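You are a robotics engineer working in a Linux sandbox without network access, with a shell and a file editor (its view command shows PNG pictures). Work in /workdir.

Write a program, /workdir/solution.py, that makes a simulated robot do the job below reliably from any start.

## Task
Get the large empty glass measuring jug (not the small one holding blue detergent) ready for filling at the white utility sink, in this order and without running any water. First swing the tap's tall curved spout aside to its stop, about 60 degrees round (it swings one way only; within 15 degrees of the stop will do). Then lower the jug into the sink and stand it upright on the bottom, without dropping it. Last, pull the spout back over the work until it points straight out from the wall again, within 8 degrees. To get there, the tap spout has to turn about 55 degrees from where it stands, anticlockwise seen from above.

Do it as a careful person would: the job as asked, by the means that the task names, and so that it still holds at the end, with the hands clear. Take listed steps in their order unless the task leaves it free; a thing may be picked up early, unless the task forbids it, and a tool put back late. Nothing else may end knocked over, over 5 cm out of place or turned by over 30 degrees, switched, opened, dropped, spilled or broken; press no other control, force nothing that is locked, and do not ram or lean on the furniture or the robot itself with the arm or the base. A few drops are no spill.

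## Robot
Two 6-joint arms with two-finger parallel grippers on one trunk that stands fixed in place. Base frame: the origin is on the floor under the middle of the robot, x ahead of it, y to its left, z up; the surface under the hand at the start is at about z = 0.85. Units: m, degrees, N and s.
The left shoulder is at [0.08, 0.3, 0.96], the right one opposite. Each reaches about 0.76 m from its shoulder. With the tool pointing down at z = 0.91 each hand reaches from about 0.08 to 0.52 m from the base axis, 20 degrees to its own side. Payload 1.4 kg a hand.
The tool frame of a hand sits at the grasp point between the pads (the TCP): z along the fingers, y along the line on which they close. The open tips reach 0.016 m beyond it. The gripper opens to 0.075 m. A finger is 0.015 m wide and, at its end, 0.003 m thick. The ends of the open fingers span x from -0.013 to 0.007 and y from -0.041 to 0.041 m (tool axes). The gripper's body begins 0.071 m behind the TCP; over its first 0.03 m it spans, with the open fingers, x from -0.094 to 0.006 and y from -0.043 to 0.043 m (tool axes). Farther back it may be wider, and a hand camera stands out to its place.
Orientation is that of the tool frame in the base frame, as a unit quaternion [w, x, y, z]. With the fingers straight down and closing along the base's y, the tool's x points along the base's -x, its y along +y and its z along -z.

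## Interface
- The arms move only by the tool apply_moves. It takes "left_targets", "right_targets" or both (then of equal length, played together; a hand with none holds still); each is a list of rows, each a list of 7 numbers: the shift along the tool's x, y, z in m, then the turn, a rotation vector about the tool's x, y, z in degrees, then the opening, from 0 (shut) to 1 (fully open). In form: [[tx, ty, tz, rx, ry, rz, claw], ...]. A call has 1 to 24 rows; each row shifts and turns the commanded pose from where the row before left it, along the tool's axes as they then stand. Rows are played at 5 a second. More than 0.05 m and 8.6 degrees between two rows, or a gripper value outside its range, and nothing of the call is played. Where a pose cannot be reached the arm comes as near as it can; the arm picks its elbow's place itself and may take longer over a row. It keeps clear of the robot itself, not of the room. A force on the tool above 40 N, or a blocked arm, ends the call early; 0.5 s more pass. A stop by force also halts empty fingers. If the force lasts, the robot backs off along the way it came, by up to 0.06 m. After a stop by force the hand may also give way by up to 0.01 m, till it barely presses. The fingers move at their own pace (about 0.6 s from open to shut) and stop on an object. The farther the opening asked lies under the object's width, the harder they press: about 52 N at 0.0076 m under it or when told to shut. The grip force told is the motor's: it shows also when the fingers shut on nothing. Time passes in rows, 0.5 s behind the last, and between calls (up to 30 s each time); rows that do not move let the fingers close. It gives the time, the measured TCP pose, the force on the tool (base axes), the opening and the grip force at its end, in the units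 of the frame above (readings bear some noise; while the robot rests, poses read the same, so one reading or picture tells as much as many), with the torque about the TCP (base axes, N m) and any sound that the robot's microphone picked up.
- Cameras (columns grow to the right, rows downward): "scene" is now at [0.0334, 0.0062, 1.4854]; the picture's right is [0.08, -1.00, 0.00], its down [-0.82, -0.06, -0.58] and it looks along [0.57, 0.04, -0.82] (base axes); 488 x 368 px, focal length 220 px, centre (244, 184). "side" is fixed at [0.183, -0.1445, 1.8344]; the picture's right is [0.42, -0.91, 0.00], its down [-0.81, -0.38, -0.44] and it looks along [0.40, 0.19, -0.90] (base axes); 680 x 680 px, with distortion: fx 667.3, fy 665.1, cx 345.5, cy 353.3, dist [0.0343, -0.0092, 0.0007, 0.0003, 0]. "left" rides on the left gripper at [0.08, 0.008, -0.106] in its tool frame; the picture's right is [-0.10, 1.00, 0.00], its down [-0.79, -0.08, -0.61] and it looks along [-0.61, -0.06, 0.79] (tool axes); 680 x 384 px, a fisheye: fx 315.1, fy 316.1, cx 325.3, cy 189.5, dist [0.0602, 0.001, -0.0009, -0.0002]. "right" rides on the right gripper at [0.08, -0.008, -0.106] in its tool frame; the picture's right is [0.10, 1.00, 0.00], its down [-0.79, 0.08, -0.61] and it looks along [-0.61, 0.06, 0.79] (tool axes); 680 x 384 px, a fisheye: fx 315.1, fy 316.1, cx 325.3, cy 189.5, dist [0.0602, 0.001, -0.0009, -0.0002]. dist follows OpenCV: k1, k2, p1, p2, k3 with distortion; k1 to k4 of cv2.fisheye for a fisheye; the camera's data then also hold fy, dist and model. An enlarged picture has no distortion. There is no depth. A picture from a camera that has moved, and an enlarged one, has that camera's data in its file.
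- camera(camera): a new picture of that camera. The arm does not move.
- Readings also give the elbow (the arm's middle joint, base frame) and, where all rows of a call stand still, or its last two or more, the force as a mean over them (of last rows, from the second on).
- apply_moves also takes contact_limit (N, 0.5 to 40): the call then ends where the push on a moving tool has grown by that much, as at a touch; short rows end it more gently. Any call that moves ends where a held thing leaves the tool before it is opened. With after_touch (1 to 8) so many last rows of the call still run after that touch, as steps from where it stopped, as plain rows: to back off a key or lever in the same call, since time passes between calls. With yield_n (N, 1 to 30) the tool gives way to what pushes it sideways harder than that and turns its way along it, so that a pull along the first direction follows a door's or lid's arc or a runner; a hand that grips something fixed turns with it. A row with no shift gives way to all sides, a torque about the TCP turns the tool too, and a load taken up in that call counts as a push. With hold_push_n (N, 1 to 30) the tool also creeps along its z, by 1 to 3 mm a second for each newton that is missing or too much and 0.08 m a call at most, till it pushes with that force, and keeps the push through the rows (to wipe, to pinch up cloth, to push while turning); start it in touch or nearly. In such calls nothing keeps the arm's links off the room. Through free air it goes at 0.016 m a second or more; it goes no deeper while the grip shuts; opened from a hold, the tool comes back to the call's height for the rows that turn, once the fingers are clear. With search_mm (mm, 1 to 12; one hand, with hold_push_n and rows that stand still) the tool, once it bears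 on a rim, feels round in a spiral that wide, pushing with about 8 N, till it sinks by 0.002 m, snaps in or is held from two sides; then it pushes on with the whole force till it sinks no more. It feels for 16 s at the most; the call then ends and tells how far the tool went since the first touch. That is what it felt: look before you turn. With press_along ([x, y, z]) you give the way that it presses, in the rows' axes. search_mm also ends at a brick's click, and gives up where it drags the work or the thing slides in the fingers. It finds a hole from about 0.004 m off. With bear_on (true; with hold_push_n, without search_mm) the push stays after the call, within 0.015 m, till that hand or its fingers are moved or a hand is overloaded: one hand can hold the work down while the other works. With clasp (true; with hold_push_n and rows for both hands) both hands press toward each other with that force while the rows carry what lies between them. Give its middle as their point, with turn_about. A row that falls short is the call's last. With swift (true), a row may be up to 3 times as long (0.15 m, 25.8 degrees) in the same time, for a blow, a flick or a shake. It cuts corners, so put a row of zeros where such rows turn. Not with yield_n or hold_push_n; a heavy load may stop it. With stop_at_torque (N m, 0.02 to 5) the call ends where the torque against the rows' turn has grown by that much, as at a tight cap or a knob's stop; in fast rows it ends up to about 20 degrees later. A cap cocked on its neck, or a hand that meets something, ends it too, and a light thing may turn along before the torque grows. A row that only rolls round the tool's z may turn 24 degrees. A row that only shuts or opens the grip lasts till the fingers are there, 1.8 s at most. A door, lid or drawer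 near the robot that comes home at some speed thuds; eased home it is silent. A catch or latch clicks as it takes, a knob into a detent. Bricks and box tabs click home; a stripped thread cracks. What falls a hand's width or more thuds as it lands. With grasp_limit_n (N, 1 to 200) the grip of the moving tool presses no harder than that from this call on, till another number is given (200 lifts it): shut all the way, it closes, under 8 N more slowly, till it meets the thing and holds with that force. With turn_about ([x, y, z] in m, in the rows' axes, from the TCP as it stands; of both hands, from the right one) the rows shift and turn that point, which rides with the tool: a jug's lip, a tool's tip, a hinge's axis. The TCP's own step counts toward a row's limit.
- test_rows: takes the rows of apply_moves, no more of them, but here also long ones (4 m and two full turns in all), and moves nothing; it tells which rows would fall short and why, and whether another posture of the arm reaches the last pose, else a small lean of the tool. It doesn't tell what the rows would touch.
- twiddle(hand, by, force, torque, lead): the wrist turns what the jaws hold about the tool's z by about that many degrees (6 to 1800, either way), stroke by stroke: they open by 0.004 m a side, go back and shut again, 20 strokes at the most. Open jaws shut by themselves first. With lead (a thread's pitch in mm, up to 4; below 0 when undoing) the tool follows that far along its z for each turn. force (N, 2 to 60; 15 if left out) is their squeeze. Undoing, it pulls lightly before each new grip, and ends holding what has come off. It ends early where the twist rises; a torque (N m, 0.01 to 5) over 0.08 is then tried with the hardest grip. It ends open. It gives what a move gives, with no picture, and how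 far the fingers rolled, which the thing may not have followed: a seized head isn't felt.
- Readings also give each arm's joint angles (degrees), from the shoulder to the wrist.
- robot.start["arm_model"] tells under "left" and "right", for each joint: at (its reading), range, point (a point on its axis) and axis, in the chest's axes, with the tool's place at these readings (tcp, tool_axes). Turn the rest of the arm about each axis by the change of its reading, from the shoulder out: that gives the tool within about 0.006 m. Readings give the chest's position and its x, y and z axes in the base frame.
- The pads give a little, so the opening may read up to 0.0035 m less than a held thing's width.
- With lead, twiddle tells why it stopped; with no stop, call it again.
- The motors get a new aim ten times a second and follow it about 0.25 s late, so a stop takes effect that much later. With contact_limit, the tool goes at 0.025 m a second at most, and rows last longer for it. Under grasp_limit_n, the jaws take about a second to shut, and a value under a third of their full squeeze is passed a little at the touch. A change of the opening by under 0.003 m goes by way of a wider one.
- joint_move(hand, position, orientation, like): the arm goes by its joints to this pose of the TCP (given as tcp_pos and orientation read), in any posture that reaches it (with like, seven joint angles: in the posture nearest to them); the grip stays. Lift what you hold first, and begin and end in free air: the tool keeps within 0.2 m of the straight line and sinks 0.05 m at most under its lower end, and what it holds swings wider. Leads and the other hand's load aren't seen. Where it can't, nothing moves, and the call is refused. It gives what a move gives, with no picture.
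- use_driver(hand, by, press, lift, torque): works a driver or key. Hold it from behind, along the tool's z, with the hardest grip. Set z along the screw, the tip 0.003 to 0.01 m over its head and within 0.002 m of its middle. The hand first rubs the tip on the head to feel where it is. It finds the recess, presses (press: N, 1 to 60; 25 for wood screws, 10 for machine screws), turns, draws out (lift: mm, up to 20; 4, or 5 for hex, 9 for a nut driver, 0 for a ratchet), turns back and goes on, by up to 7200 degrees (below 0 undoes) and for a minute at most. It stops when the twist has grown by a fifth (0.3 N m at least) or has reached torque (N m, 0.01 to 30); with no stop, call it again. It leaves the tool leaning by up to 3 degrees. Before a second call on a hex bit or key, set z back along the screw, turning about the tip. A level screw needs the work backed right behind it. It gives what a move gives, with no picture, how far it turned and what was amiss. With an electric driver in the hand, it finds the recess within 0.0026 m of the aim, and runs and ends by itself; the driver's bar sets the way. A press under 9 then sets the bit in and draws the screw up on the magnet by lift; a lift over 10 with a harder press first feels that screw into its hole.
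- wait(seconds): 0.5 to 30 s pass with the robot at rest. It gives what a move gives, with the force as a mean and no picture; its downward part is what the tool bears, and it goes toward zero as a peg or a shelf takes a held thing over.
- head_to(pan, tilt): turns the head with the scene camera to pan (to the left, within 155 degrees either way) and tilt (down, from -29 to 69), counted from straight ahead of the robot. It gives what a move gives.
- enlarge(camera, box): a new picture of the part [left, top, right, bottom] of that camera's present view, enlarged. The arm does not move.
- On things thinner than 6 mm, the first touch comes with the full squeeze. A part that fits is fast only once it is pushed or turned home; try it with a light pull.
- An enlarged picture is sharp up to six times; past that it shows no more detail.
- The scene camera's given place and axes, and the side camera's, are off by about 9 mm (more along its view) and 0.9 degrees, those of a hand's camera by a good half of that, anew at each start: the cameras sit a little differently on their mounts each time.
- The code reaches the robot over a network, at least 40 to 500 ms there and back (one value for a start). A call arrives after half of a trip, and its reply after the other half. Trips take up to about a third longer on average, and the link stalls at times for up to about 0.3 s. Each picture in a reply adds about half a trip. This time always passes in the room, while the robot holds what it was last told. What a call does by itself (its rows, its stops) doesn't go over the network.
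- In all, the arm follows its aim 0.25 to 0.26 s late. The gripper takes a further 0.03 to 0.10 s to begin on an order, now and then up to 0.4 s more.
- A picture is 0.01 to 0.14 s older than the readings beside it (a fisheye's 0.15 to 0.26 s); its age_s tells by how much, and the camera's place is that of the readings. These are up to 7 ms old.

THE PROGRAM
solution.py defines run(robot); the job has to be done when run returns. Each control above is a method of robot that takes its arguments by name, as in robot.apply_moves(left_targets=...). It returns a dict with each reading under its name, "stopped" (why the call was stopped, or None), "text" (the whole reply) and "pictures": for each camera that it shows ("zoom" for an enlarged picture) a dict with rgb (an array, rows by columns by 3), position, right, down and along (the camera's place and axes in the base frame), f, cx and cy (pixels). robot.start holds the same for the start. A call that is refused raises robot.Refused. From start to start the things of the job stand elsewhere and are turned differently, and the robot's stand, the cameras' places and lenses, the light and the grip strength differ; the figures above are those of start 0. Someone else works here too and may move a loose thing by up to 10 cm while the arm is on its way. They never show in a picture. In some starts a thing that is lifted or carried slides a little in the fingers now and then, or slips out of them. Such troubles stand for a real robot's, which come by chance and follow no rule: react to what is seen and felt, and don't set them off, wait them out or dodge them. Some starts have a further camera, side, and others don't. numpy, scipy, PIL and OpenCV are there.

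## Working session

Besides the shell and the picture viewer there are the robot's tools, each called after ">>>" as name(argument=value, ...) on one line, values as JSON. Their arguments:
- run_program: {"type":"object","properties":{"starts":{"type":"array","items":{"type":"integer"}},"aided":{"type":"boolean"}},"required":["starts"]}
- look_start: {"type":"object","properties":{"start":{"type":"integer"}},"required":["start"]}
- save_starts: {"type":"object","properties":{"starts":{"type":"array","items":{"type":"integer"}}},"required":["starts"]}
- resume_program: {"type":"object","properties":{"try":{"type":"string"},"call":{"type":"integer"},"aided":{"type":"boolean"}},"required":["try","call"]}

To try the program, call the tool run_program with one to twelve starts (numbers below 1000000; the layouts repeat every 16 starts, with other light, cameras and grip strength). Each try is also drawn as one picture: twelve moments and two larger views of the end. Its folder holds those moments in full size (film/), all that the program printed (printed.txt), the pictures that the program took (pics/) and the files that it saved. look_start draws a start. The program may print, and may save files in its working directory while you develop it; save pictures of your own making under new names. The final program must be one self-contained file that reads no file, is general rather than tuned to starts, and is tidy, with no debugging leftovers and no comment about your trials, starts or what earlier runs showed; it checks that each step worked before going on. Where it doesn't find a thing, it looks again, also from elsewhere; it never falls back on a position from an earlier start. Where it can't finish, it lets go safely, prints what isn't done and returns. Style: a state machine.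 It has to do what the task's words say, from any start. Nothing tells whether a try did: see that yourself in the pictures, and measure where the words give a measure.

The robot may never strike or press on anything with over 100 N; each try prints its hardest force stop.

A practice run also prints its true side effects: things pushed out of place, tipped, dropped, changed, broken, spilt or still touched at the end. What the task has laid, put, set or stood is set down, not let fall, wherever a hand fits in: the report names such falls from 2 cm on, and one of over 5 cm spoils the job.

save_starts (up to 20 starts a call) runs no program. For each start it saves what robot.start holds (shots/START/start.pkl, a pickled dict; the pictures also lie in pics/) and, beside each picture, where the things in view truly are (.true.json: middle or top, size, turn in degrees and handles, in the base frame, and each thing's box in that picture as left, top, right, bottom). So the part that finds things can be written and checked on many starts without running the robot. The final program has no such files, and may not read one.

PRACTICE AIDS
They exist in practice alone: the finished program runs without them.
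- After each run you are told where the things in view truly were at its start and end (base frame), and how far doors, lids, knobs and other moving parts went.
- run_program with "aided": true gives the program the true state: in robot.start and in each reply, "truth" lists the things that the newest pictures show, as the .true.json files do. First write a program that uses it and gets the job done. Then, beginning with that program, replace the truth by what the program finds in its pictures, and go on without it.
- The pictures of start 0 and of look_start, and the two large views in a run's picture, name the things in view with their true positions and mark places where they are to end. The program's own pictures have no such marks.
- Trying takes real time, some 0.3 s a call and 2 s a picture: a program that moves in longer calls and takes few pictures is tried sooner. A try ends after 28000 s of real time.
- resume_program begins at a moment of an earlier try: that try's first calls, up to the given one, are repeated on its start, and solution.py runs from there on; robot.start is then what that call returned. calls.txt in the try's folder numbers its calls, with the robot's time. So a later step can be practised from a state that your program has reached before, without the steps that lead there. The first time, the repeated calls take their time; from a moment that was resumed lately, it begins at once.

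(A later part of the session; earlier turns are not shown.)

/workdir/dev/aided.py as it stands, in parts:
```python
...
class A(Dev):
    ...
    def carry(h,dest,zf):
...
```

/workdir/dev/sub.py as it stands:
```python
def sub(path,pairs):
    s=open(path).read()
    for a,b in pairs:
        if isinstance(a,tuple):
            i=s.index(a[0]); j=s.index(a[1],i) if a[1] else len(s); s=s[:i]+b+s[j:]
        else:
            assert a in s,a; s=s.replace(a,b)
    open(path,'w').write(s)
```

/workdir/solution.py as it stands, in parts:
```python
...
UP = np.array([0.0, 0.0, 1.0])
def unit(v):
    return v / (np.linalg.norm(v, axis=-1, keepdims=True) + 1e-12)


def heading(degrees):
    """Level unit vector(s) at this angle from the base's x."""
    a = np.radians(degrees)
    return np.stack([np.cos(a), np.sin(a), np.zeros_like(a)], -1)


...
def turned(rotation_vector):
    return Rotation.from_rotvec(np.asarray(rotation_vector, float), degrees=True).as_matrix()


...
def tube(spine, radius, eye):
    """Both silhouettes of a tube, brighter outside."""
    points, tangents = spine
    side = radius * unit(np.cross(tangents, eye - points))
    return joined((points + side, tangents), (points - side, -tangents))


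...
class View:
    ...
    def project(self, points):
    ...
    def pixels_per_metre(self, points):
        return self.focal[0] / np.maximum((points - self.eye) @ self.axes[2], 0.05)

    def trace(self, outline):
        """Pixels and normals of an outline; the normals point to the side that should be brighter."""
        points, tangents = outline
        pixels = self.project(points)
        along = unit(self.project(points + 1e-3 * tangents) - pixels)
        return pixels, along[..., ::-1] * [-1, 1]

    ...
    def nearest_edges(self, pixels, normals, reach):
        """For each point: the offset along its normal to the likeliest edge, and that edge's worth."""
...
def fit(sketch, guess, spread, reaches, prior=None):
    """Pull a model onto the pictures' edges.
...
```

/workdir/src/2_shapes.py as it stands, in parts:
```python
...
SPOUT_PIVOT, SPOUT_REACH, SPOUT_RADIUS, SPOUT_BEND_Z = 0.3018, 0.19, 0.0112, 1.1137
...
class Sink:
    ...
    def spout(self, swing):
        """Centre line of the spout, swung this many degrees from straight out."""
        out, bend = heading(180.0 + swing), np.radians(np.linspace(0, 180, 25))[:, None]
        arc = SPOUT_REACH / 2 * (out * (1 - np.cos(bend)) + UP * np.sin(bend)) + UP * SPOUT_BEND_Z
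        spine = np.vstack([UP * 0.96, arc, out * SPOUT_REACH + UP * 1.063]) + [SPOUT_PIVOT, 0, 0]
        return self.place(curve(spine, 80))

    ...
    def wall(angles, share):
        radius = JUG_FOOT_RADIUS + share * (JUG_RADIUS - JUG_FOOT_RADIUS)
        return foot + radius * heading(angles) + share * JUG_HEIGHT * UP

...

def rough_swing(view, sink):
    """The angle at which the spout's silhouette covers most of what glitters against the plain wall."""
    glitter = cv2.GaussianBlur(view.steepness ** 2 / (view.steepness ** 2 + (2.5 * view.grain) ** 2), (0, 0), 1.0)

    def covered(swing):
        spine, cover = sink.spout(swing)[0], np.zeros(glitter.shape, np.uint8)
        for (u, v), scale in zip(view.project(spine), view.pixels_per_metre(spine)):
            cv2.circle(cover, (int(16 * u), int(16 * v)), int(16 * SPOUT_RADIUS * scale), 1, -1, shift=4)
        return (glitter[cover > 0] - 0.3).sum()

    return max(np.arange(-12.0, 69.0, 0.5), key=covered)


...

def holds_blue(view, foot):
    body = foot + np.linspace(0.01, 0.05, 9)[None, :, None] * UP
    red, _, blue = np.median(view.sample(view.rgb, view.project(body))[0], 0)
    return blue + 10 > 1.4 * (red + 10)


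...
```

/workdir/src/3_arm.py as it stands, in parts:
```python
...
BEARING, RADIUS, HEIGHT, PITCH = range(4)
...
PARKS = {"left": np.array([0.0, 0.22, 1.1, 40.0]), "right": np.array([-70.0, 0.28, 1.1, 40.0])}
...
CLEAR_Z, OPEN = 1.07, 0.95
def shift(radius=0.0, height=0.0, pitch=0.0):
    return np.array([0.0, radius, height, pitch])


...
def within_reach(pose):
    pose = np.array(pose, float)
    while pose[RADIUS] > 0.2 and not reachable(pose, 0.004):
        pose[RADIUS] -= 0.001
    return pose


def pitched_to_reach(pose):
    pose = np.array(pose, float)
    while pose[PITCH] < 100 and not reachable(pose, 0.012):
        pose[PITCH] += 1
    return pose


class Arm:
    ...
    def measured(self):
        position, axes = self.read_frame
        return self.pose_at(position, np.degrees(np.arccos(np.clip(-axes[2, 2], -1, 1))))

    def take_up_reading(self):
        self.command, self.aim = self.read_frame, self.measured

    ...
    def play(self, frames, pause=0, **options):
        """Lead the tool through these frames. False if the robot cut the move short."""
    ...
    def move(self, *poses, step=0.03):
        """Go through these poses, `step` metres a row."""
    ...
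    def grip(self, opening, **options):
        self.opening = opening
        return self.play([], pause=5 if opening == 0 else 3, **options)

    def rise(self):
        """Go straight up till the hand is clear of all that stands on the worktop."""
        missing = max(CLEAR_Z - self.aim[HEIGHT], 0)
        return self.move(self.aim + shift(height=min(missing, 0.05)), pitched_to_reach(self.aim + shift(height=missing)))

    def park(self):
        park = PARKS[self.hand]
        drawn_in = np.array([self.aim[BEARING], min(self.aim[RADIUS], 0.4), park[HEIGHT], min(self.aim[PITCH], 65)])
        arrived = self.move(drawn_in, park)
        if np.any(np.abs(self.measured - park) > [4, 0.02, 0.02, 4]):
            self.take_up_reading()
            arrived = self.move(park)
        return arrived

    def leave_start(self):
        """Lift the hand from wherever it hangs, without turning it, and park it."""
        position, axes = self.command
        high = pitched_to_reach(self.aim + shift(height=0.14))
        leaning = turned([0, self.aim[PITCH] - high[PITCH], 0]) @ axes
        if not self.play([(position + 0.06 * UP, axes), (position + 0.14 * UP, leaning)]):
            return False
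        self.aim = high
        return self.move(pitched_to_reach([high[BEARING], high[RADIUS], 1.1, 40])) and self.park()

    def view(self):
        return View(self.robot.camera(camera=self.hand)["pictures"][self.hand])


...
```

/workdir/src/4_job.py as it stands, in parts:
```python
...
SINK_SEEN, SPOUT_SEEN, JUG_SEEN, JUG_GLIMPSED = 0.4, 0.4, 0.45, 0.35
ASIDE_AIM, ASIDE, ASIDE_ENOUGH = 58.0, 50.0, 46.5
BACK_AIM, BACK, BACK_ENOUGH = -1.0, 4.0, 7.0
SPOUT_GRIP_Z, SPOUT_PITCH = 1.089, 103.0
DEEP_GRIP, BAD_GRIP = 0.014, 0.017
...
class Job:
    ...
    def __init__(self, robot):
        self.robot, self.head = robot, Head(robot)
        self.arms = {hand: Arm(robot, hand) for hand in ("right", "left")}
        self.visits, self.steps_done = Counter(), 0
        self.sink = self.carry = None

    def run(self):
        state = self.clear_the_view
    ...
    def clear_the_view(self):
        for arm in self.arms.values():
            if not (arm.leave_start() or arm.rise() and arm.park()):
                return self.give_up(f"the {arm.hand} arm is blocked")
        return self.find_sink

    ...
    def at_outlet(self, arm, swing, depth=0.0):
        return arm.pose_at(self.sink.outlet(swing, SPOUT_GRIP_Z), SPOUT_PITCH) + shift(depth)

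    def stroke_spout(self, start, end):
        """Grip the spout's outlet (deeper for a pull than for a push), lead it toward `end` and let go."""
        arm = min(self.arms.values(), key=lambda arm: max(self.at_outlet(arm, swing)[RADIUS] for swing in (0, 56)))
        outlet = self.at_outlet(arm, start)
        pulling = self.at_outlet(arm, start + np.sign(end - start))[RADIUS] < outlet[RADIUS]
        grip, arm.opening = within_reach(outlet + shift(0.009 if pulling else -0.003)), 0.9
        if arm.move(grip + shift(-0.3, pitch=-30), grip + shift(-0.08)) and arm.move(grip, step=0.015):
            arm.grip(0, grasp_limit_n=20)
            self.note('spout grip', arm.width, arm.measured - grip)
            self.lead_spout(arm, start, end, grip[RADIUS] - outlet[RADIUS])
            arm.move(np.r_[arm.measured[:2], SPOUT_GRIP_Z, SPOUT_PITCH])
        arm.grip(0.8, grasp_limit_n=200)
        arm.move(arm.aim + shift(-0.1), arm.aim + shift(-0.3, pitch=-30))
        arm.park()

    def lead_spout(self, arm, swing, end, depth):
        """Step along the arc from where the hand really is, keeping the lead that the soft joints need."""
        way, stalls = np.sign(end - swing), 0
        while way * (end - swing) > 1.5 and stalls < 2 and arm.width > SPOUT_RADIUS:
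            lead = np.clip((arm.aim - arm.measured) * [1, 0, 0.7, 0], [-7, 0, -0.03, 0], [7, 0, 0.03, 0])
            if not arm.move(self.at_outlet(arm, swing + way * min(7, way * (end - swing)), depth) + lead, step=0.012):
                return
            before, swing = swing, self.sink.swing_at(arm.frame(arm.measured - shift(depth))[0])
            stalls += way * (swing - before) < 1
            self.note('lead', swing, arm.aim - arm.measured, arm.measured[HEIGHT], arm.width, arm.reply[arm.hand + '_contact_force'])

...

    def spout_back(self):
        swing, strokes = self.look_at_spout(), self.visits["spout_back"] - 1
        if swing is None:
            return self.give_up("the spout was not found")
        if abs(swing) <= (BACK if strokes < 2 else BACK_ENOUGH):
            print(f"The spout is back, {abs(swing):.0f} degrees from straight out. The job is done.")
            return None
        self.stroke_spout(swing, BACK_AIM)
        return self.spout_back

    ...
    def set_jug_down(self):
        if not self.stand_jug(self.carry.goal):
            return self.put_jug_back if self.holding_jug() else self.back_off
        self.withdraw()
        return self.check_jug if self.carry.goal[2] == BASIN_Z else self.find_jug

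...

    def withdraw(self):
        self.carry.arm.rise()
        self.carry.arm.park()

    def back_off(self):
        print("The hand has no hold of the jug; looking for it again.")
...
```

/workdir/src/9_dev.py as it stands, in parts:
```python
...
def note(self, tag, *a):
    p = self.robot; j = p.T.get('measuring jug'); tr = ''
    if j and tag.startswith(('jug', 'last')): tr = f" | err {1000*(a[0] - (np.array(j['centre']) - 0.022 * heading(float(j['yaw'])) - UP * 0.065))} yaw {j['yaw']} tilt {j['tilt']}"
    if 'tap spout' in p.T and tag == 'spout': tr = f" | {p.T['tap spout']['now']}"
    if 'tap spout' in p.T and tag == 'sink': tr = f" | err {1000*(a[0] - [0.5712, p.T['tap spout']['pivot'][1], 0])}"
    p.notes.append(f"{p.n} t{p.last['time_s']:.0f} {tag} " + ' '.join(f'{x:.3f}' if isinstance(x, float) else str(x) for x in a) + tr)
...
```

```bash
cd /workdir && cat > /tmp/e3.py <<'EOF'
exec(open('dev/sub.py').read())
sub('src/2_shapes.py', [
(("def rough_swing(view, sink):", "def holds_blue"), '''def against_wall(spine, eye):
    """Which points of the spout's silhouette have no other part of the spout in front of them or behind."""
    sights = unit(tube(spine, SPOUT_RADIUS, eye)[0] - eye)
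    return np.linalg.norm(np.cross(sights[:, None], spine[0] - eye), axis=-1).min(1) > 0.9 * SPOUT_RADIUS


def rough_swing(view, sink):
    """The angle at which the spout's silhouette lies on edges and covers what glitters against the plain wall."""
    glitter = cv2.GaussianBlur(view.steepness ** 2 / (view.steepness ** 2 + (4 * view.grain) ** 2), (0, 0), 1.0)

    def score(swing):
        spine, cover = sink.spout(swing), np.zeros(glitter.shape, np.uint8)
        for (u, v), scale in zip(view.project(spine[0]), view.pixels_per_metre(spine[0])):
            cv2.circle(cover, (int(16 * u), int(16 * v)), int(16 * SPOUT_RADIUS * scale), 1, -1, shift=4)
        worth = view.nearest_edges(*view.trace(tube(spine, SPOUT_RADIUS, view.eye)), 1.5)[1]
        return (worth[against_wall(spine, view.eye)] - 0.3).sum() + 0.05 * (glitter[cover > 0] - 0.4).sum()

    return max(np.arange(-12.0, 69.0, 0.5), key=score)


def fit_swing(view, sink):
    """The spout's angle from straight out, and how well its outline fits."""
    def sketch(x):
        points, tangents = tube(sink.spout(x[0]), SPOUT_RADIUS, view.eye)
        return [(view, (points[seen], tangents[seen]))]

    guess = rough_swing(view, sink)
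    seen = against_wall(sink.spout(guess), view.eye)
    (swing,), (share,) = fit(sketch, [guess], [3], (3, 2, 2))
    return swing, share


'''),
])
sub('src/3_arm.py', [
(("    def rise(self):", "    def view(self):"), '''    def rise(self):
        """Go straight up till the hand is clear of all that stands on the worktop, leaning no more than needed."""
        (position, axes), low, frames = self.command, self.aim, []
        for lift in np.arange(0.025, CLEAR_Z - low[HEIGHT] + 0.02, 0.025):
            self.aim = pitched_to_reach(low + shift(height=lift))
            lean = turned((low[PITCH] - self.aim[PITCH]) * heading(low[BEARING] + 90))
            frames.append((position + lift * UP, lean @ axes))
        return self.play(frames)

    def park(self):
        park = PARKS[self.hand]
        drawn_in = [self.aim[BEARING], min(self.aim[RADIUS], 0.4), park[HEIGHT], np.clip(self.aim[PITCH], 40, 65)]
        arrived = self.move(drawn_in, park)
        if np.any(np.abs(self.measured - park) > [4, 0.02, 0.02, 4]):
            self.take_up_reading()
            arrived = self.move(park)
        return arrived

    def withdraw(self):
        """Rise and park; a move that is cut short gets two more tries."""
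        return any(self.rise() and self.park() for _ in range(3))

'''),
])
sub('src/4_job.py', [
("if not (arm.leave_start() or arm.rise() and arm.park()):", "if not arm.withdraw():"),
("        self.sink = self.carry = None\n", "        self.sink = self.carry = None\n        self.spout_depth = 0.008\n"),
(("    def stroke_spout(self, start, end):", "    def lead_spout"), '''    def stroke_spout(self, start, end):
        """Grip the spout's outlet, lead it toward `end` and let go. If it slips out, the next grip is deeper."""
        arm = min(self.arms.values(), key=lambda arm: max(self.at_outlet(arm, swing)[RADIUS] for swing in (0, 56)))
        outlet = self.at_outlet(arm, start)
        grip, arm.opening = within_reach(outlet + shift(self.spout_depth)), 0.9
        if arm.move(grip + shift(-0.3, pitch=-30), grip + shift(-0.08)) and arm.move(grip, step=0.015):
            arm.grip(0, grasp_limit_n=20)
            self.note('spout grip', arm.width, arm.measured - grip, grip[RADIUS] - outlet[RADIUS])
            self.lead_spout(arm, start, end, grip[RADIUS] - outlet[RADIUS])
            if arm.width < SPOUT_HELD:
                self.spout_depth = min(self.spout_depth + 0.005, 0.023)
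            arm.move(np.r_[arm.measured[:2], SPOUT_GRIP_Z, SPOUT_PITCH])
        arm.grip(0.8, grasp_limit_n=200)
        arm.move(arm.aim + shift(-0.1), arm.aim + shift(-0.3, pitch=-30))
        arm.park()

'''),
("and arm.width > SPOUT_RADIUS:", "and arm.width > SPOUT_HELD:"),
("SPOUT_GRIP_Z, SPOUT_PITCH = 1.089, 103.0", "SPOUT_GRIP_Z, SPOUT_PITCH, SPOUT_HELD = 1.089, 103.0, 0.018"),
("ASIDE_AIM, ASIDE, ASIDE_ENOUGH = 58.0, 50.0, 46.5\nBACK_AIM, BACK, BACK_ENOUGH = -1.0, 4.0, 7.0", "ASIDE_AIM, ASIDE, ASIDE_ENOUGH = 59.0, 49.0, 46.5\nBACK_AIM, BACK, BACK_ENOUGH = 0.0, 4.5, 7.0"),
('''        self.withdraw()
        return self.check_jug''', '''        self.carry.arm.withdraw()
        return self.check_jug'''),
('''    def withdraw(self):
        self.carry.arm.rise()
        self.carry.arm.park()

''', ''),
('''        self.withdraw()
        return self.find_jug''', '''        self.carry.arm.withdraw()
        return self.find_jug'''),
('''                arm.rise()
                arm.park()
''', '''                arm.withdraw()
'''),
])
EOF
python3 /tmp/e3.py && cat src/[1-4]*.py src/9_dev.py > solution.py && cat > /tmp/v6.py <<'EOF'
exec(open('/tmp/v3.py').read().split('def rough')[0])
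t0=time.time()
E=[(round(fit_swing(v,s)[0]-t,1),round(fit_swing(v,s)[1],2),t) for name,t,v,s in data]
print((time.time()-t0)/len(E)/2); print([tuple(map(float,e)) for e in sorted(E,key=lambda e:-abs(e[0]))[:8]], min(e[1] for e in E))
EOF
python3 /tmp/v6.py; for d in runs/008_start{17,20,24,29}; do echo "== $d"; grep -E " (spout|lead|!!)" $d/notes.txt | cut -d' ' -f3- | cut -c1-110; done
```

```text
0.1840792077559012
[(2.7, 0.76, 9.3), (1.9, 0.78, 13.0), (-0.6, 0.78, 54.9), (-0.5, 0.72, 53.2), (-0.4, 0.71, 60.0), (-0.4, 0.78, 54.7), (-0.4, 0.79, 56.8), (-0.4, 0.78, 54.4)] 0.51
== runs/008_start17
spout -0.135 0.556 | 0.0
spout grip 0.023 [ 0.045 -0.002  0.004  0.49 ]
lead 3.962 [-0.855  0.004 -0.006 -0.565] 1.092 0.023 [-8.5, 4.0, -0.3]
lead 9.549 [-1.21   0.003 -0.008 -0.984] 1.093 0.023 [-8.1, 2.5, 0.3]
lead 15.256 [-1.499  0.003 -0.009 -1.161] 1.092 0.022 [-9.4, 3.6, -0.1]
lead 20.989 [-1.73   0.004 -0.01  -1.346] 1.093 0.022 [-4.2, 2.7, 1.0]
lead 27.199 [-1.823  0.003 -0.01  -1.276] 1.093 0.022 [-6.5, 5.3, 1.4]
lead 33.260 [-1.844  0.004 -0.011 -1.297] 1.093 0.022 [-5.6, 4.0, 0.1]
lead 39.651 [-1.754  0.003 -0.012 -1.476] 1.093 0.022 [-5.6, 3.8, 0.2]
lead 46.096 [-1.553  0.003 -0.012 -1.497] 1.093 0.021 [-8.5, 5.4, 1.2]
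lead 52.842 [-1.228  0.002 -0.013 -1.608] 1.094 0.021 [-7.2, 3.3, -0.4]
lead 57.648 [-0.832  0.002 -0.014 -1.78 ] 1.094 0.021 [-7.6, 3.9, 0.6]
spout 52.740 0.716 | 53.2
spout 52.754 0.712 | 53.2
spout grip 0.022 [-0.341 -0.004  0.008  0.783]
lead 45.962 [ 0.681  0.001 -0.014 -2.826] 1.097 0.022 [10.9, -5.1, 2.2]
lead 39.503 [ 0.995  0.    -0.017 -3.121] 1.097 0.021 [6.6, -2.8, 1.7]
lead 32.966 [ 1.245  0.001 -0.02  -3.614] 1.097 0.021 [7.9, -3.7, 1.1]
lead 26.309 [ 1.412  0.    -0.021 -3.614] 1.096 0.021 [5.7, -3.9, 1.0]
lead 19.136 [ 1.372  0.    -0.022 -3.993] 1.096 0.021 [9.2, -3.6, 2.4]
lead 11.591 [ 1.231  0.001 -0.022 -3.874] 1.095 0.021 [5.4, -3.1, 2.6]
lead 5.304 [ 1.451 -0.    -0.022 -4.009] 1.095 0.021 [7.6, -2.9, 2.3]
lead -0.042 [ 1.747  0.    -0.022 -3.927] 1.095 0.021 [7.4, -3.2, 2.0]
spout -0.399 0.561 | -0.2
== runs/008_start20
spout -0.026 0.581 | 0.0
spout grip 0.023 [ 0.085 -0.001  0.003  0.633]
lead 3.234 [-1.113  0.005 -0.005 -0.627] 1.092 0.023 [-7.7, 3.8, -0.4]
lead 8.331 [-1.6    0.003 -0.006 -0.676] 1.092 0.023 [-7.6, 4.1, 0.5]
lead 14.841 [-1.68   0.002 -0.007 -0.703] 1.092 0.023 [-6.3, 4.9, -1.1]
lead 21.415 [-1.733  0.001 -0.008 -0.707] 1.092 0.023 [-8.8, 5.0, -0.3]
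lead 28.213 [-1.765  0.001 -0.009 -0.65 ] 1.093 0.023 [-8.4, 6.1, -0.2]
lead 34.827 [-1.793  0.001 -0.01  -1.159] 1.093 0.023 [-12.1, 6.8, 0.2]
lead 41.295 [-1.807  0.002 -0.011 -1.144] 1.093 0.023 [-7.7, 4.9, 0.0]
lead 48.263 [-1.716  0.001 -0.012 -0.992] 1.093 0.023 [-12.2, 7.0, -0.1]
lead 55.061 [-1.591  0.001 -0.013 -1.58 ] 1.094 0.023 [-5.5, 4.9, -0.2]
lead 56.908 [-1.501  0.001 -0.014 -1.422] 1.093 0.023 [-13.5, 8.0, -0.2]
spout 55.302 0.779 | 55.6
spout 55.286 0.780 | 55.6
spout grip 0.023 [ 0.127 -0.003  0.009  0.637]
lead 48.392 [-0.032  0.    -0.015 -2.643] 1.098 0.023 [16.1, -5.1, 1.2]
lead 41.498 [-0.025 -0.    -0.018 -2.771] 1.097 0.023 [14.1, -5.9, 1.2]
lead 34.549 [ 0.002  0.    -0.021 -3.339] 1.097 0.023 [13.0, -4.8, 1.4]
lead 28.502 [ 0.264 -0.001 -0.022 -3.265] 1.096 0.023 [12.0, -3.3, 1.7]
lead 23.058 [ 0.736 -0.002 -0.022 -3.637] 1.095 0.023 [7.7, -4.2, 1.6]
lead 18.323 [ 1.448 -0.001 -0.021 -3.884] 1.095 0.023 [3.8, -2.6, 0.0]
lead 13.913 [ 2.305 -0.    -0.021 -3.462] 1.095 0.023 [6.0, -4.5, 1.0]
lead 8.695 [ 2.94   0.002 -0.02  -3.525] 1.094 0.023 [1.5, -4.6, 0.5]
lead 3.903 [ 3.673  0.002 -0.019 -3.599] 1.094 0.023 [-0.6, -4.8, 0.2]
lead -1.060 [ 3.71   0.003 -0.018 -3.156] 1.094 0.023 [-7.7, -2.5, 0.2]
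spout 1.748 0.593 | 1.8
== runs/008_start24
spout -0.304 0.634 | 0.0
spout grip 0.024 [-0.057 -0.002  0.005  0.402]
lead 4.564 [-0.502  0.004 -0.007 -0.725] 1.093 0.023 [-6.0, 1.7, 1.2]
lead 9.449 [-1.02   0.004 -0.01  -1.181] 1.094 0.023 [-2.6, 2.0, -0.7]
lead 15.018 [-1.315  0.004 -0.011 -1.459] 1.093 0.023 [-11.1, 4.6, -0.1]
lead 21.301 [-1.368  0.003 -0.013 -1.917] 1.094 0.023 [-4.4, 2.5, 0.6]
lead 27.543 [-1.39   0.003 -0.014 -1.887] 1.094 0.023 [-6.2, 4.1, 0.2]
lead 33.465 [-1.449  0.004 -0.015 -2.086] 1.094 0.023 [-11.7, 6.5, 0.2]
lead 39.385 [-1.492  0.004 -0.016 -2.458] 1.095 0.023 [-8.0, 4.9, -0.1]
lead 45.113 [-1.503  0.005 -0.017 -2.488] 1.095 0.022 [-13.1, 8.1, -0.6]
lead 51.032 [-1.425  0.004 -0.018 -2.285] 1.095 0.022 [-13.2, 6.9, 0.2]
lead 57.045 [-1.296  0.004 -0.019 -2.454] 1.095 0.022 [-14.3, 8.0, -0.1]
None ['left hand out of reach, approached as far as the arm can: row 1 (row 1: the arm is stretched; short by 
spout 54.006 0.783 | 54.4
spout 54.053 0.775 | 54.4
spout grip 0.023 [-0.128 -0.003 -0.003  0.482]
lead 47.177 [ 0.202 -0.     0.006 -0.634] 1.085 0.022 [8.1, -2.9, 3.1]
lead 40.941 [ 0.427 -0.001  0.007 -0.391] 1.086 0.023 [12.9, -4.5, 1.1]
lead 34.443 [ 0.56  -0.001  0.009 -0.047] 1.085 0.023 [10.5, -4.3, 1.6]
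lead 28.424 [ 0.827 -0.002  0.011  0.153] 1.085 0.023 [6.9, -1.8, -0.2]
lead 22.804 [ 1.224 -0.002  0.012  0.51 ] 1.084 0.023 [7.7, -3.0, 0.4]
lead 17.448 [ 1.7   -0.002  0.014  0.548] 1.084 0.022 [1.2, -1.4, 0.0]
lead 11.971 [ 2.142 -0.001  0.015  0.893] 1.083 0.022 [3.8, -2.9, -1.0]
lead 5.974 [ 2.434 -0.001  0.016  1.007] 1.083 0.022 [2.3, -3.4, 0.1]
lead -0.833 [ 2.473 -0.001  0.017  1.204] 1.083 0.022 [0.7, -2.5, -2.3]
spout -0.149 0.609 | 0.1
== runs/008_start29
spout -0.083 0.556 | 0.0
spout grip 0.024 [-0.13  -0.001  0.002  0.089]
lead 6.185 [-0.092  0.    -0.003 -1.384] 1.091 0.023 [13.0, 8.7, 0.2]
lead 11.204 [-0.626 -0.    -0.004 -0.963] 1.090 0.023 [15.2, 8.7, 1.6]
lead 14.587 [-1.594 -0.001 -0.003 -0.772] 1.089 0.024 [6.2, 7.2, 1.1]
lead 17.560 [-2.672 -0.    -0.002 -0.58 ] 1.089 0.023 [-3.7, 2.4, -0.1]
lead 20.594 [-3.722 -0.    -0.001 -0.506] 1.088 0.024 [-12.7, -2.9, 0.4]
lead 33.550 [-2.14   0.001  0.    -0.235] 1.088 0.023 [-5.1, -0.6, -0.8]
lead 40.954 [-1.969  0.003  0.001  0.608] 1.088 0.023 [-8.1, -1.3, 0.2]
lead 47.714 [-1.939  0.003  0.001  0.962] 1.088 0.023 [-18.9, -6.5, -0.1]
lead 55.491 [-1.725 -0.     0.01   2.218] 1.080 0.023 [-4.5, 0.3, -0.1]
lead 56.102 [-2.065 -0.     0.008  1.584] 1.088 0.023 [-6.7, 0.1, -0.1]
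lead 55.970 [-2.43  -0.     0.005  0.588] 1.090 0.023 [7.9, 7.1, 0.7]
spout 52.888 0.747 | 53.2
spout 52.889 0.753 | 53.2
spout grip 0.023 [-0.095 -0.     0.005  0.512]
lead 47.533 [ 0.55  -0.    -0.009 -1.934] 1.094 0.023 [11.7, 3.8, 1.6]
lead 42.328 [ 1.075  0.001 -0.011 -2.251] 1.094 0.023 [10.7, 2.9, 0.1]
lead 38.197 [ 1.875  0.002 -0.012 -2.468] 1.094 0.023 [10.0, 1.1, 2.0]
lead 31.308 [ 1.921  0.003 -0.013 -2.631] 1.094 0.023 [6.5, 0.1, 1.4]
lead 23.265 [ 1.626  0.003 -0.015 -2.713] 1.094 0.023 [8.9, 3.4, 0.6]
lead 16.688 [ 1.667  0.004 -0.016 -1.757] 1.095 0.023 [-2.1, -3.4, 0.6]
lead 9.940 [ 1.638  0.003 -0.017 -1.939] 1.095 0.023 [-7.1, -6.3, 0.3]
lead 3.460 [ 1.652  0.003 -0.018 -2.127] 1.095 0.023 [-15.7, -11.0, -0.2]
lead -0.407 [ 1.672  0.003 -0.018 -2.264] 1.095 0.023 [-13.3, -11.7, 0.0]
spout -1.924 0.539 | -1.9
```

```bash
cd /workdir && cat > /tmp/e4.py <<'EOF'
exec(open('dev/sub.py').read())
sub('src/4_job.py', [
("BACK_AIM, BACK, BACK_ENOUGH = 0.0, 4.5, 7.0", "BACK, BACK_ENOUGH = 4.5, 7.0"),
("self.stroke_spout(swing, BACK_AIM)", "self.stroke_spout(swing, -np.sign(swing) * min(2 * strokes, 4))"),
('''    def spout_back(self):
''', '''    def spout_back(self):
        """The spout trails the hand, so a further stroke aims a little past straight out."""
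'''),
])
EOF
python3 /tmp/e4.py && cat src/[1-4]*.py src/9_dev.py > solution.py && python3 -c "import solution"
```

```text
(no output)
```

>>> run_program(starts=[21,25,26,27,28,30,31,16], aided=true)

```text
start 21: the program ran to its end; ended at 149 s after 90 calls; force stops 0; side effects: none; picture: runs/011_start21/film.png
truly, at the start (base frame, m): tap spout middle [0.795, 0.22, 1.13], turned to 0.0 degrees (shut 0.0, open 60.0); measuring jug middle [0.429, -0.212, 0.915], turned 125.0 degrees; utility sink middle [0.633, 0.22, 0.43], turned -90.0 degrees; tumble dryer water tank middle [0.398, -0.262, 0.768], slid to 0.0 (shut 0.0, open 0.2); tumble dryer program dial middle [0.316, -0.445, 0.776], turned to -0.0 degrees (shut 0.0, open 315.0); tumble dryer power button middle [0.324, -0.6, 0.76], slid to -0.0 (shut 0.0, open 0.002)
truly, at the end (base frame, m): tap spout middle [0.795, 0.219, 1.13], turned to 0.7 degrees (shut 0.0, open 60.0); measuring jug middle [0.635, 0.221, 0.615], turned -179.0 degrees; utility sink middle [0.633, 0.22, 0.43], turned -90.0 degrees; tumble dryer program dial middle [0.316, -0.445, 0.776], turned to -0.0 degrees (shut 0.0, open 315.0); tumble dryer power button middle [0.324, -0.6, 0.76], slid to -0.0 (shut 0.0, open 0.002); tumble dryer start button middle [0.324, -0.705, 0.76], slid to -0.0 (shut 0.0, open 0.002)
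truly, parts that move: tap spout turns from 0 (shut) to 60 (open) degrees: 0 at the start, -0.3 to 60 on the way, 0.7 at the end; tumble dryer water tank slides from 0 (shut) to 200 (open) mm: 0 at the start, 0 to 0 on the way, 0 at the end; tumble dryer program dial turns from 0 (shut) to 315 (open) degrees: -0 at the start, -0 to -0 on the way, -0 at the end; tumble dryer power button slides from 0 (shut) to 2 (open) mm: -0 at the start, -0 to -0 on the way, -0 at the end; tumble dryer start button slides from 0 (shut) to 2 (open) mm: -0 at the start, -0 to -0 on the way, -0 at the end; hot tap turns from 0 (shut) to 85 (open) degrees: 0 at the start, 0 to 0 on the way, 0 at the end; cold tap turns from 0 (shut) to 85 (open) degrees: -0 at the start, -0 to -0 on the way, -0 at the end; boost button slides from 0 (shut) to 3 (open) mm: -0 at the start, -0 to -0 on the way, -0 at the end
The spout stands 60 degrees aside.
The jug stands upright in the sink.
The spout is back, 1 degrees from straight out. The job is done.

start 25: the program ran to its end; ended at 211 s after 106 calls; force stops 0; side effects: none; picture: runs/011_start25/film.png
truly, at the start (base frame, m): tap spout middle [0.795, 0.17, 1.13], turned to 0.0 degrees (shut 0.0, open 60.0); measuring jug middle [0.557, -0.361, 0.915], turned -113.0 degrees; utility sink middle [0.633, 0.17, 0.43], turned -90.0 degrees; tumble dryer water tank middle [0.398, -0.312, 0.768], slid to 0.0 (shut 0.0, open 0.2); tumble dryer program dial middle [0.316, -0.495, 0.776], turned to -0.0 degrees (shut 0.0, open 315.0); tumble dryer power button middle [0.324, -0.65, 0.76], slid to -0.0 (shut 0.0, open 0.002)
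truly, at the end (base frame, m): tap spout middle [0.795, 0.167, 1.13], turned to 2.4 degrees (shut 0.0, open 60.0); measuring jug middle [0.679, 0.156, 0.615], turned -39.0 degrees; utility sink middle [0.633, 0.17, 0.43], turned -90.0 degrees; tumble dryer program dial middle [0.316, -0.495, 0.776], turned to -0.0 degrees (shut 0.0, open 315.0); tumble dryer power button middle [0.324, -0.65, 0.76], slid to -0.0 (shut 0.0, open 0.002); tumble dryer start button middle [0.324, -0.755, 0.76], slid to -0.0 (shut 0.0, open 0.002)
truly, parts that move: tap spout turns from 0 (shut) to 60 (open) degrees: 0 at the start, 0 to 56.7 on the way, 2.4 at the end; tumble dryer water tank slides from 0 (shut) to 200 (open) mm: 0 at the start, 0 to 0 on the way, 0 at the end; tumble dryer program dial turns from 0 (shut) to 315 (open) degrees: -0 at the start, -0 to -0 on the way, -0 at the end; tumble dryer power button slides from 0 (shut) to 2 (open) mm: -0 at the start, -0 to -0 on the way, -0 at the end; boost button slides from 0 (shut) to 3 (open) mm: -0 at the start, -0 to -0 on the way, -0 at the end; tumble dryer start button slides from 0 (shut) to 2 (open) mm: -0 at the start, -0 to -0 on the way, -0 at the end; hot tap turns from 0 (shut) to 85 (open) degrees: 0 at the start, 0 to 0 on the way, 0 at the end; cold tap turns from 0 (shut) to 85 (open) degrees: -0 at the start, -0 to -0 on the way, -0 at the end
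The spout stands 55 degrees aside.
The jug stands upright in the sink.
The spout is back, 2 degrees from straight out. The job is done.

start 26: the program ran to its end; ended at 168 s after 104 calls; force stops 0; side effects: none; picture: runs/011_start26/film.png
truly, at the start (base frame, m): tap spout middle [0.795, 0.17, 1.13], turned to 0.0 degrees (shut 0.0, open 60.0); measuring jug middle [0.483, -0.343, 0.915], turned 159.0 degrees; utility sink middle [0.633, 0.17, 0.43], turned -90.0 degrees; tumble dryer water tank middle [0.398, -0.312, 0.768], slid to 0.0 (shut 0.0, open 0.2); tumble dryer program dial middle [0.316, -0.495, 0.776], turned to -0.0 degrees (shut 0.0, open 315.0); tumble dryer power button middle [0.324, -0.65, 0.76], slid to -0.0 (shut 0.0, open 0.002)
truly, at the end (base frame, m): tap spout middle [0.795, 0.169, 1.13], turned to 0.7 degrees (shut 0.0, open 60.0); measuring jug middle [0.648, 0.157, 0.615], turned -142.0 degrees; utility sink middle [0.633, 0.17, 0.43], turned -90.0 degrees; tumble dryer program dial middle [0.316, -0.495, 0.776], turned to -0.0 degrees (shut 0.0, open 315.0); tumble dryer power button middle [0.324, -0.65, 0.76], slid to -0.0 (shut 0.0, open 0.002); tumble dryer start button middle [0.324, -0.755, 0.76], slid to -0.0 (shut 0.0, open 0.002)
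truly, parts that move: tap spout turns from 0 (shut) to 60 (open) degrees: 0 at the start, -0.4 to 49.9 on the way, 0.7 at the end; tumble dryer water tank slides from 0 (shut) to 200 (open) mm: 0 at the start, 0 to 0 on the way, 0 at the end; tumble dryer program dial turns from 0 (shut) to 315 (open) degrees: -0 at the start, -0 to -0 on the way, -0 at the end; tumble dryer power button slides from 0 (shut) to 2 (open) mm: -0 at the start, -0 to -0 on the way, -0 at the end; boost button slides from 0 (shut) to 3 (open) mm: -0 at the start, -0 to -0 on the way, -0 at the end; tumble dryer start button slides from 0 (shut) to 2 (open) mm: -0 at the start, -0 to -0 on the way, -0 at the end; hot tap turns from 0 (shut) to 85 (open) degrees: 0 at the start, 0 to 0 on the way, 0 at the end; cold tap turns from 0 (shut) to 85 (open) degrees: -0 at the start, -0 to -0 on the way, -0 at the end
The spout stands 49 degrees aside.
The jug stands upright in the sink.
The spout is back, 0 degrees from straight out. The job is done.

start 27: the program ran to its end; ended at 161 s after 105 calls; force stops 0; side effects: none; picture: runs/011_start27/film.png
truly, at the start (base frame, m): tap spout middle [0.795, 0.17, 1.13], turned to 0.0 degrees (shut 0.0, open 60.0); measuring jug middle [0.578, -0.35, 0.915], turned -108.0 degrees; utility sink middle [0.633, 0.17, 0.43], turned -90.0 degrees; tumble dryer water tank middle [0.398, -0.312, 0.768], slid to 0.0 (shut 0.0, open 0.2); tumble dryer program dial middle [0.316, -0.495, 0.776], turned to -0.0 degrees (shut 0.0, open 315.0)
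truly, at the end (base frame, m): tap spout middle [0.795, 0.164, 1.13], turned to 4.4 degrees (shut 0.0, open 60.0); measuring jug middle [0.68, 0.154, 0.615], turned -21.0 degrees; utility sink middle [0.633, 0.17, 0.43], turned -90.0 degrees; tumble dryer program dial middle [0.316, -0.495, 0.776], turned to -0.0 degrees (shut 0.0, open 315.0); tumble dryer power button middle [0.324, -0.65, 0.76], slid to -0.0 (shut 0.0, open 0.002); tumble dryer start button middle [0.324, -0.755, 0.76], slid to -0.0 (shut 0.0, open 0.002)
truly, parts that move: tap spout turns from 0 (shut) to 60 (open) degrees: 0 at the start, 0 to 52.6 on the way, 4.4 at the end; tumble dryer water tank slides from 0 (shut) to 200 (open) mm: 0 at the start, 0 to 0 on the way, 0 at the end; tumble dryer program dial turns from 0 (shut) to 315 (open) degrees: -0 at the start, -0 to -0 on the way, -0 at the end; boost button slides from 0 (shut) to 3 (open) mm: -0 at the start, -0 to -0 on the way, -0 at the end; tumble dryer power button slides from 0 (shut) to 2 (open) mm: -0 at the start, -0 to -0 on the way, -0 at the end; tumble dryer start button slides from 0 (shut) to 2 (open) mm: -0 at the start, -0 to -0 on the way, -0 at the end; hot tap turns from 0 (shut) to 85 (open) degrees: 0 at the start, 0 to 0 on the way, 0 at the end; cold tap turns from 0 (shut) to 85 (open) degrees: -0 at the start, -0 to -0 on the way, -0 at the end
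The spout stands 52 degrees aside.
The hand has no hold of the jug; looking for it again.
The jug stands upright in the sink.
The spout is back, 4 degrees from straight out. The job is done.

start 28: the program ran to its end; ended at 148 s after 95 calls; force stops 0; side effects: none; picture: runs/011_start28/film.png
truly, at the start (base frame, m): tap spout middle [0.795, 0.17, 1.13], turned to 0.0 degrees (shut 0.0, open 60.0); measuring jug middle [0.535, -0.316, 0.915], turned -95.0 degrees; utility sink middle [0.633, 0.17, 0.43], turned -90.0 degrees; tumble dryer water tank middle [0.398, -0.312, 0.768], slid to 0.0 (shut 0.0, open 0.2); tumble dryer program dial middle [0.316, -0.495, 0.776], turned to -0.0 degrees (shut 0.0, open 315.0); tumble dryer power button middle [0.324, -0.65, 0.76], slid to -0.0 (shut 0.0, open 0.002)
truly, at the end (base frame, m): tap spout middle [0.795, 0.166, 1.13], turned to 3.3 degrees (shut 0.0, open 60.0); measuring jug middle [0.683, 0.168, 0.615], turned -17.0 degrees; utility sink middle [0.633, 0.17, 0.43], turned -90.0 degrees; tumble dryer program dial middle [0.316, -0.495, 0.776], turned to -0.0 degrees (shut 0.0, open 315.0); tumble dryer power button middle [0.324, -0.65, 0.76], slid to -0.0 (shut 0.0, open 0.002); tumble dryer start button middle [0.324, -0.755, 0.76], slid to -0.0 (shut 0.0, open 0.002)
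truly, parts that move: tap spout turns from 0 (shut) to 60 (open) degrees: 0 at the start, 0 to 51.7 on the way, 3.3 at the end; tumble dryer water tank slides from 0 (shut) to 200 (open) mm: 0 at the start, 0 to 0 on the way, 0 at the end; tumble dryer program dial turns from 0 (shut) to 315 (open) degrees: -0 at the start, -0 to -0 on the way, -0 at the end; tumble dryer power button slides from 0 (shut) to 2 (open) mm: -0 at the start, -0 to -0 on the way, -0 at the end; tumble dryer start button slides from 0 (shut) to 2 (open) mm: -0 at the start, -0 to -0 on the way, -0 at the end; hot tap turns from 0 (shut) to 85 (open) degrees: 0 at the start, 0 to 0 on the way, 0 at the end; cold tap turns from 0 (shut) to 85 (open) degrees: -0 at the start, -0 to -0 on the way, -0 at the end; boost button slides from 0 (shut) to 3 (open) mm: -0 at the start, -0 to -0 on the way, -0 at the end
The spout stands 51 degrees aside.
The jug stands upright in the sink.
The spout is back, 3 degrees from straight out. The job is done.

start 30: the program ran to its end; ended at 191 s after 94 calls; force stops 0; side effects: none; picture: runs/011_start30/film.png
truly, at the start (base frame, m): tap spout middle [0.795, 0.22, 1.13], turned to 0.0 degrees (shut 0.0, open 60.0); measuring jug middle [0.588, -0.277, 0.915], turned 125.0 degrees; utility sink middle [0.633, 0.22, 0.43], turned -90.0 degrees; tumble dryer water tank middle [0.398, -0.262, 0.768], slid to 0.0 (shut 0.0, open 0.2); tumble dryer program dial middle [0.316, -0.445, 0.776], turned to -0.0 degrees (shut 0.0, open 315.0); tumble dryer power button middle [0.324, -0.6, 0.76], slid to -0.0 (shut 0.0, open 0.002)
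truly, at the end (base frame, m): tap spout middle [0.795, 0.218, 1.13], turned to 1.4 degrees (shut 0.0, open 60.0); measuring jug middle [0.628, 0.22, 0.615], turned -179.0 degrees; utility sink middle [0.633, 0.22, 0.43], turned -90.0 degrees; tumble dryer power button middle [0.324, -0.6, 0.76], slid to -0.0 (shut 0.0, open 0.002); tumble dryer program dial middle [0.316, -0.445, 0.776], turned to -0.0 degrees (shut 0.0, open 315.0); tumble dryer start button middle [0.324, -0.705, 0.76], slid to -0.0 (shut 0.0, open 0.002)
truly, parts that move: tap spout turns from 0 (shut) to 60 (open) degrees: 0 at the start, -0.2 to 55.9 on the way, 1.4 at the end; tumble dryer water tank slides from 0 (shut) to 200 (open) mm: 0 at the start, 0 to 0 on the way, 0 at the end; tumble dryer program dial turns from 0 (shut) to 315 (open) degrees: -0 at the start, -0 to -0 on the way, -0 at the end; tumble dryer power button slides from 0 (shut) to 2 (open) mm: -0 at the start, -0 to -0 on the way, -0 at the end; boost button slides from 0 (shut) to 3 (open) mm: -0 at the start, -0 to -0 on the way, -0 at the end; tumble dryer start button slides from 0 (shut) to 2 (open) mm: -0 at the start, -0 to -0 on the way, -0 at the end; hot tap turns from 0 (shut) to 85 (open) degrees: 0 at the start, 0 to 0 on the way, 0 at the end; cold tap turns from 0 (shut) to 85 (open) degrees: -0 at the start, -0 to -0 on the way, -0 at the end
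The spout stands 56 degrees aside.
The jug stands upright in the sink.
The spout is back, 1 degrees from straight out. The job is done.

start 31: the program ran to its end; ended at 166 s after 93 calls; force stops 0; side effects: none; picture: runs/011_start31/film.png
truly, at the start (base frame, m): tap spout middle [0.795, 0.17, 1.13], turned to 0.0 degrees (shut 0.0, open 60.0); measuring jug middle [0.539, -0.272, 0.915], turned -163.0 degrees; utility sink middle [0.633, 0.17, 0.43], turned -90.0 degrees; tumble dryer water tank middle [0.398, -0.312, 0.768], slid to 0.0 (shut 0.0, open 0.2); tumble dryer program dial middle [0.316, -0.495, 0.776], turned to -0.0 degrees (shut 0.0, open 315.0); tumble dryer power button middle [0.324, -0.65, 0.76], slid to -0.0 (shut 0.0, open 0.002)
truly, at the end (base frame, m): tap spout middle [0.795, 0.171, 1.13], turned to -0.5 degrees (shut 0.0, open 60.0); measuring jug middle [0.65, 0.148, 0.615], turned -92.0 degrees; utility sink middle [0.633, 0.17, 0.43], turned -90.0 degrees; tumble dryer program dial middle [0.316, -0.495, 0.776], turned to -0.0 degrees (shut 0.0, open 315.0); tumble dryer power button middle [0.324, -0.65, 0.76], slid to -0.0 (shut 0.0, open 0.002); tumble dryer start button middle [0.324, -0.755, 0.76], slid to -0.0 (shut 0.0, open 0.002)
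truly, parts that move: tap spout turns from 0 (shut) to 60 (open) degrees: 0 at the start, -1.1 to 50.6 on the way, -0.5 at the end; tumble dryer water tank slides from 0 (shut) to 200 (open) mm: 0 at the start, 0 to 0 on the way, 0 at the end; tumble dryer program dial turns from 0 (shut) to 315 (open) degrees: -0 at the start, -0 to -0 on the way, -0 at the end; tumble dryer power button slides from 0 (shut) to 2 (open) mm: -0 at the start, -0 to -0 on the way, -0 at the end; tumble dryer start button slides from 0 (shut) to 2 (open) mm: -0 at the start, -0 to -0 on the way, -0 at the end; hot tap turns from 0 (shut) to 85 (open) degrees: 0 at the start, 0 to 0 on the way, 0 at the end; cold tap turns from 0 (shut) to 85 (open) degrees: -0 at the start, -0 to -0 on the way, -0 at the end; boost button slides from 0 (shut) to 3 (open) mm: -0 at the start, -0 to -0 on the way, -0 at the end
The spout stands 50 degrees aside.
The jug stands upright in the sink.
The spout is back, 1 degrees from straight out. The job is done.

start 16: the program ran to its end; ended at 185 s after 113 calls; force stops 0; side effects: none; picture: runs/011_start16/film.png
truly, at the start (base frame, m): tap spout middle [0.795, 0.22, 1.13], turned to 0.0 degrees (shut 0.0, open 60.0); measuring jug middle [0.427, -0.294, 0.915], turned -145.0 degrees; utility sink middle [0.633, 0.22, 0.43], turned -90.0 degrees; tumble dryer water tank middle [0.398, -0.262, 0.768], slid to 0.0 (shut 0.0, open 0.2); tumble dryer program dial middle [0.316, -0.445, 0.776], turned to -0.0 degrees (shut 0.0, open 315.0); tumble dryer power button middle [0.324, -0.6, 0.76], slid to -0.0 (shut 0.0, open 0.002)
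truly, at the end (base frame, m): tap spout middle [0.795, 0.22, 1.13], turned to -0.1 degrees (shut 0.0, open 60.0); measuring jug middle [0.673, 0.209, 0.615], turned -64.0 degrees; utility sink middle [0.633, 0.22, 0.43], turned -90.0 degrees; tumble dryer program dial middle [0.316, -0.445, 0.776], turned to -0.0 degrees (shut 0.0, open 315.0); tumble dryer power button middle [0.324, -0.6, 0.76], slid to -0.0 (shut 0.0, open 0.002); tumble dryer start button middle [0.324, -0.705, 0.76], slid to -0.0 (shut 0.0, open 0.002)
truly, parts that move: tap spout turns from 0 (shut) to 60 (open) degrees: 0 at the start, -7.2 to 57.6 on the way, -0.1 at the end; tumble dryer water tank slides from 0 (shut) to 200 (open) mm: 0 at the start, 0 to 0 on the way, 0 at the end; tumble dryer program dial turns from 0 (shut) to 315 (open) degrees: -0 at the start, -0 to -0 on the way, -0 at the end; tumble dryer power button slides from 0 (shut) to 2 (open) mm: -0 at the start, -0 to -0 on the way, -0 at the end; tumble dryer start button slides from 0 (shut) to 2 (open) mm: -0 at the start, -0 to -0 on the way, -0 at the end; hot tap turns from 0 (shut) to 85 (open) degrees: 0 at the start, 0 to 0 on the way, 0 at the end; cold tap turns from 0 (shut) to 85 (open) degrees: -0 at the start, -0 to -0 on the way, -0 at the end; boost button slides from 0 (shut) to 3 (open) mm: -0 at the start, -0 to -0 on the way, -0 at the end
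The spout stands 57 degrees aside.
The hand has no hold of the jug; looking for it again.
The jug stands upright in the sink.
The spout is back, 0 degrees from straight out. The job is done.
```

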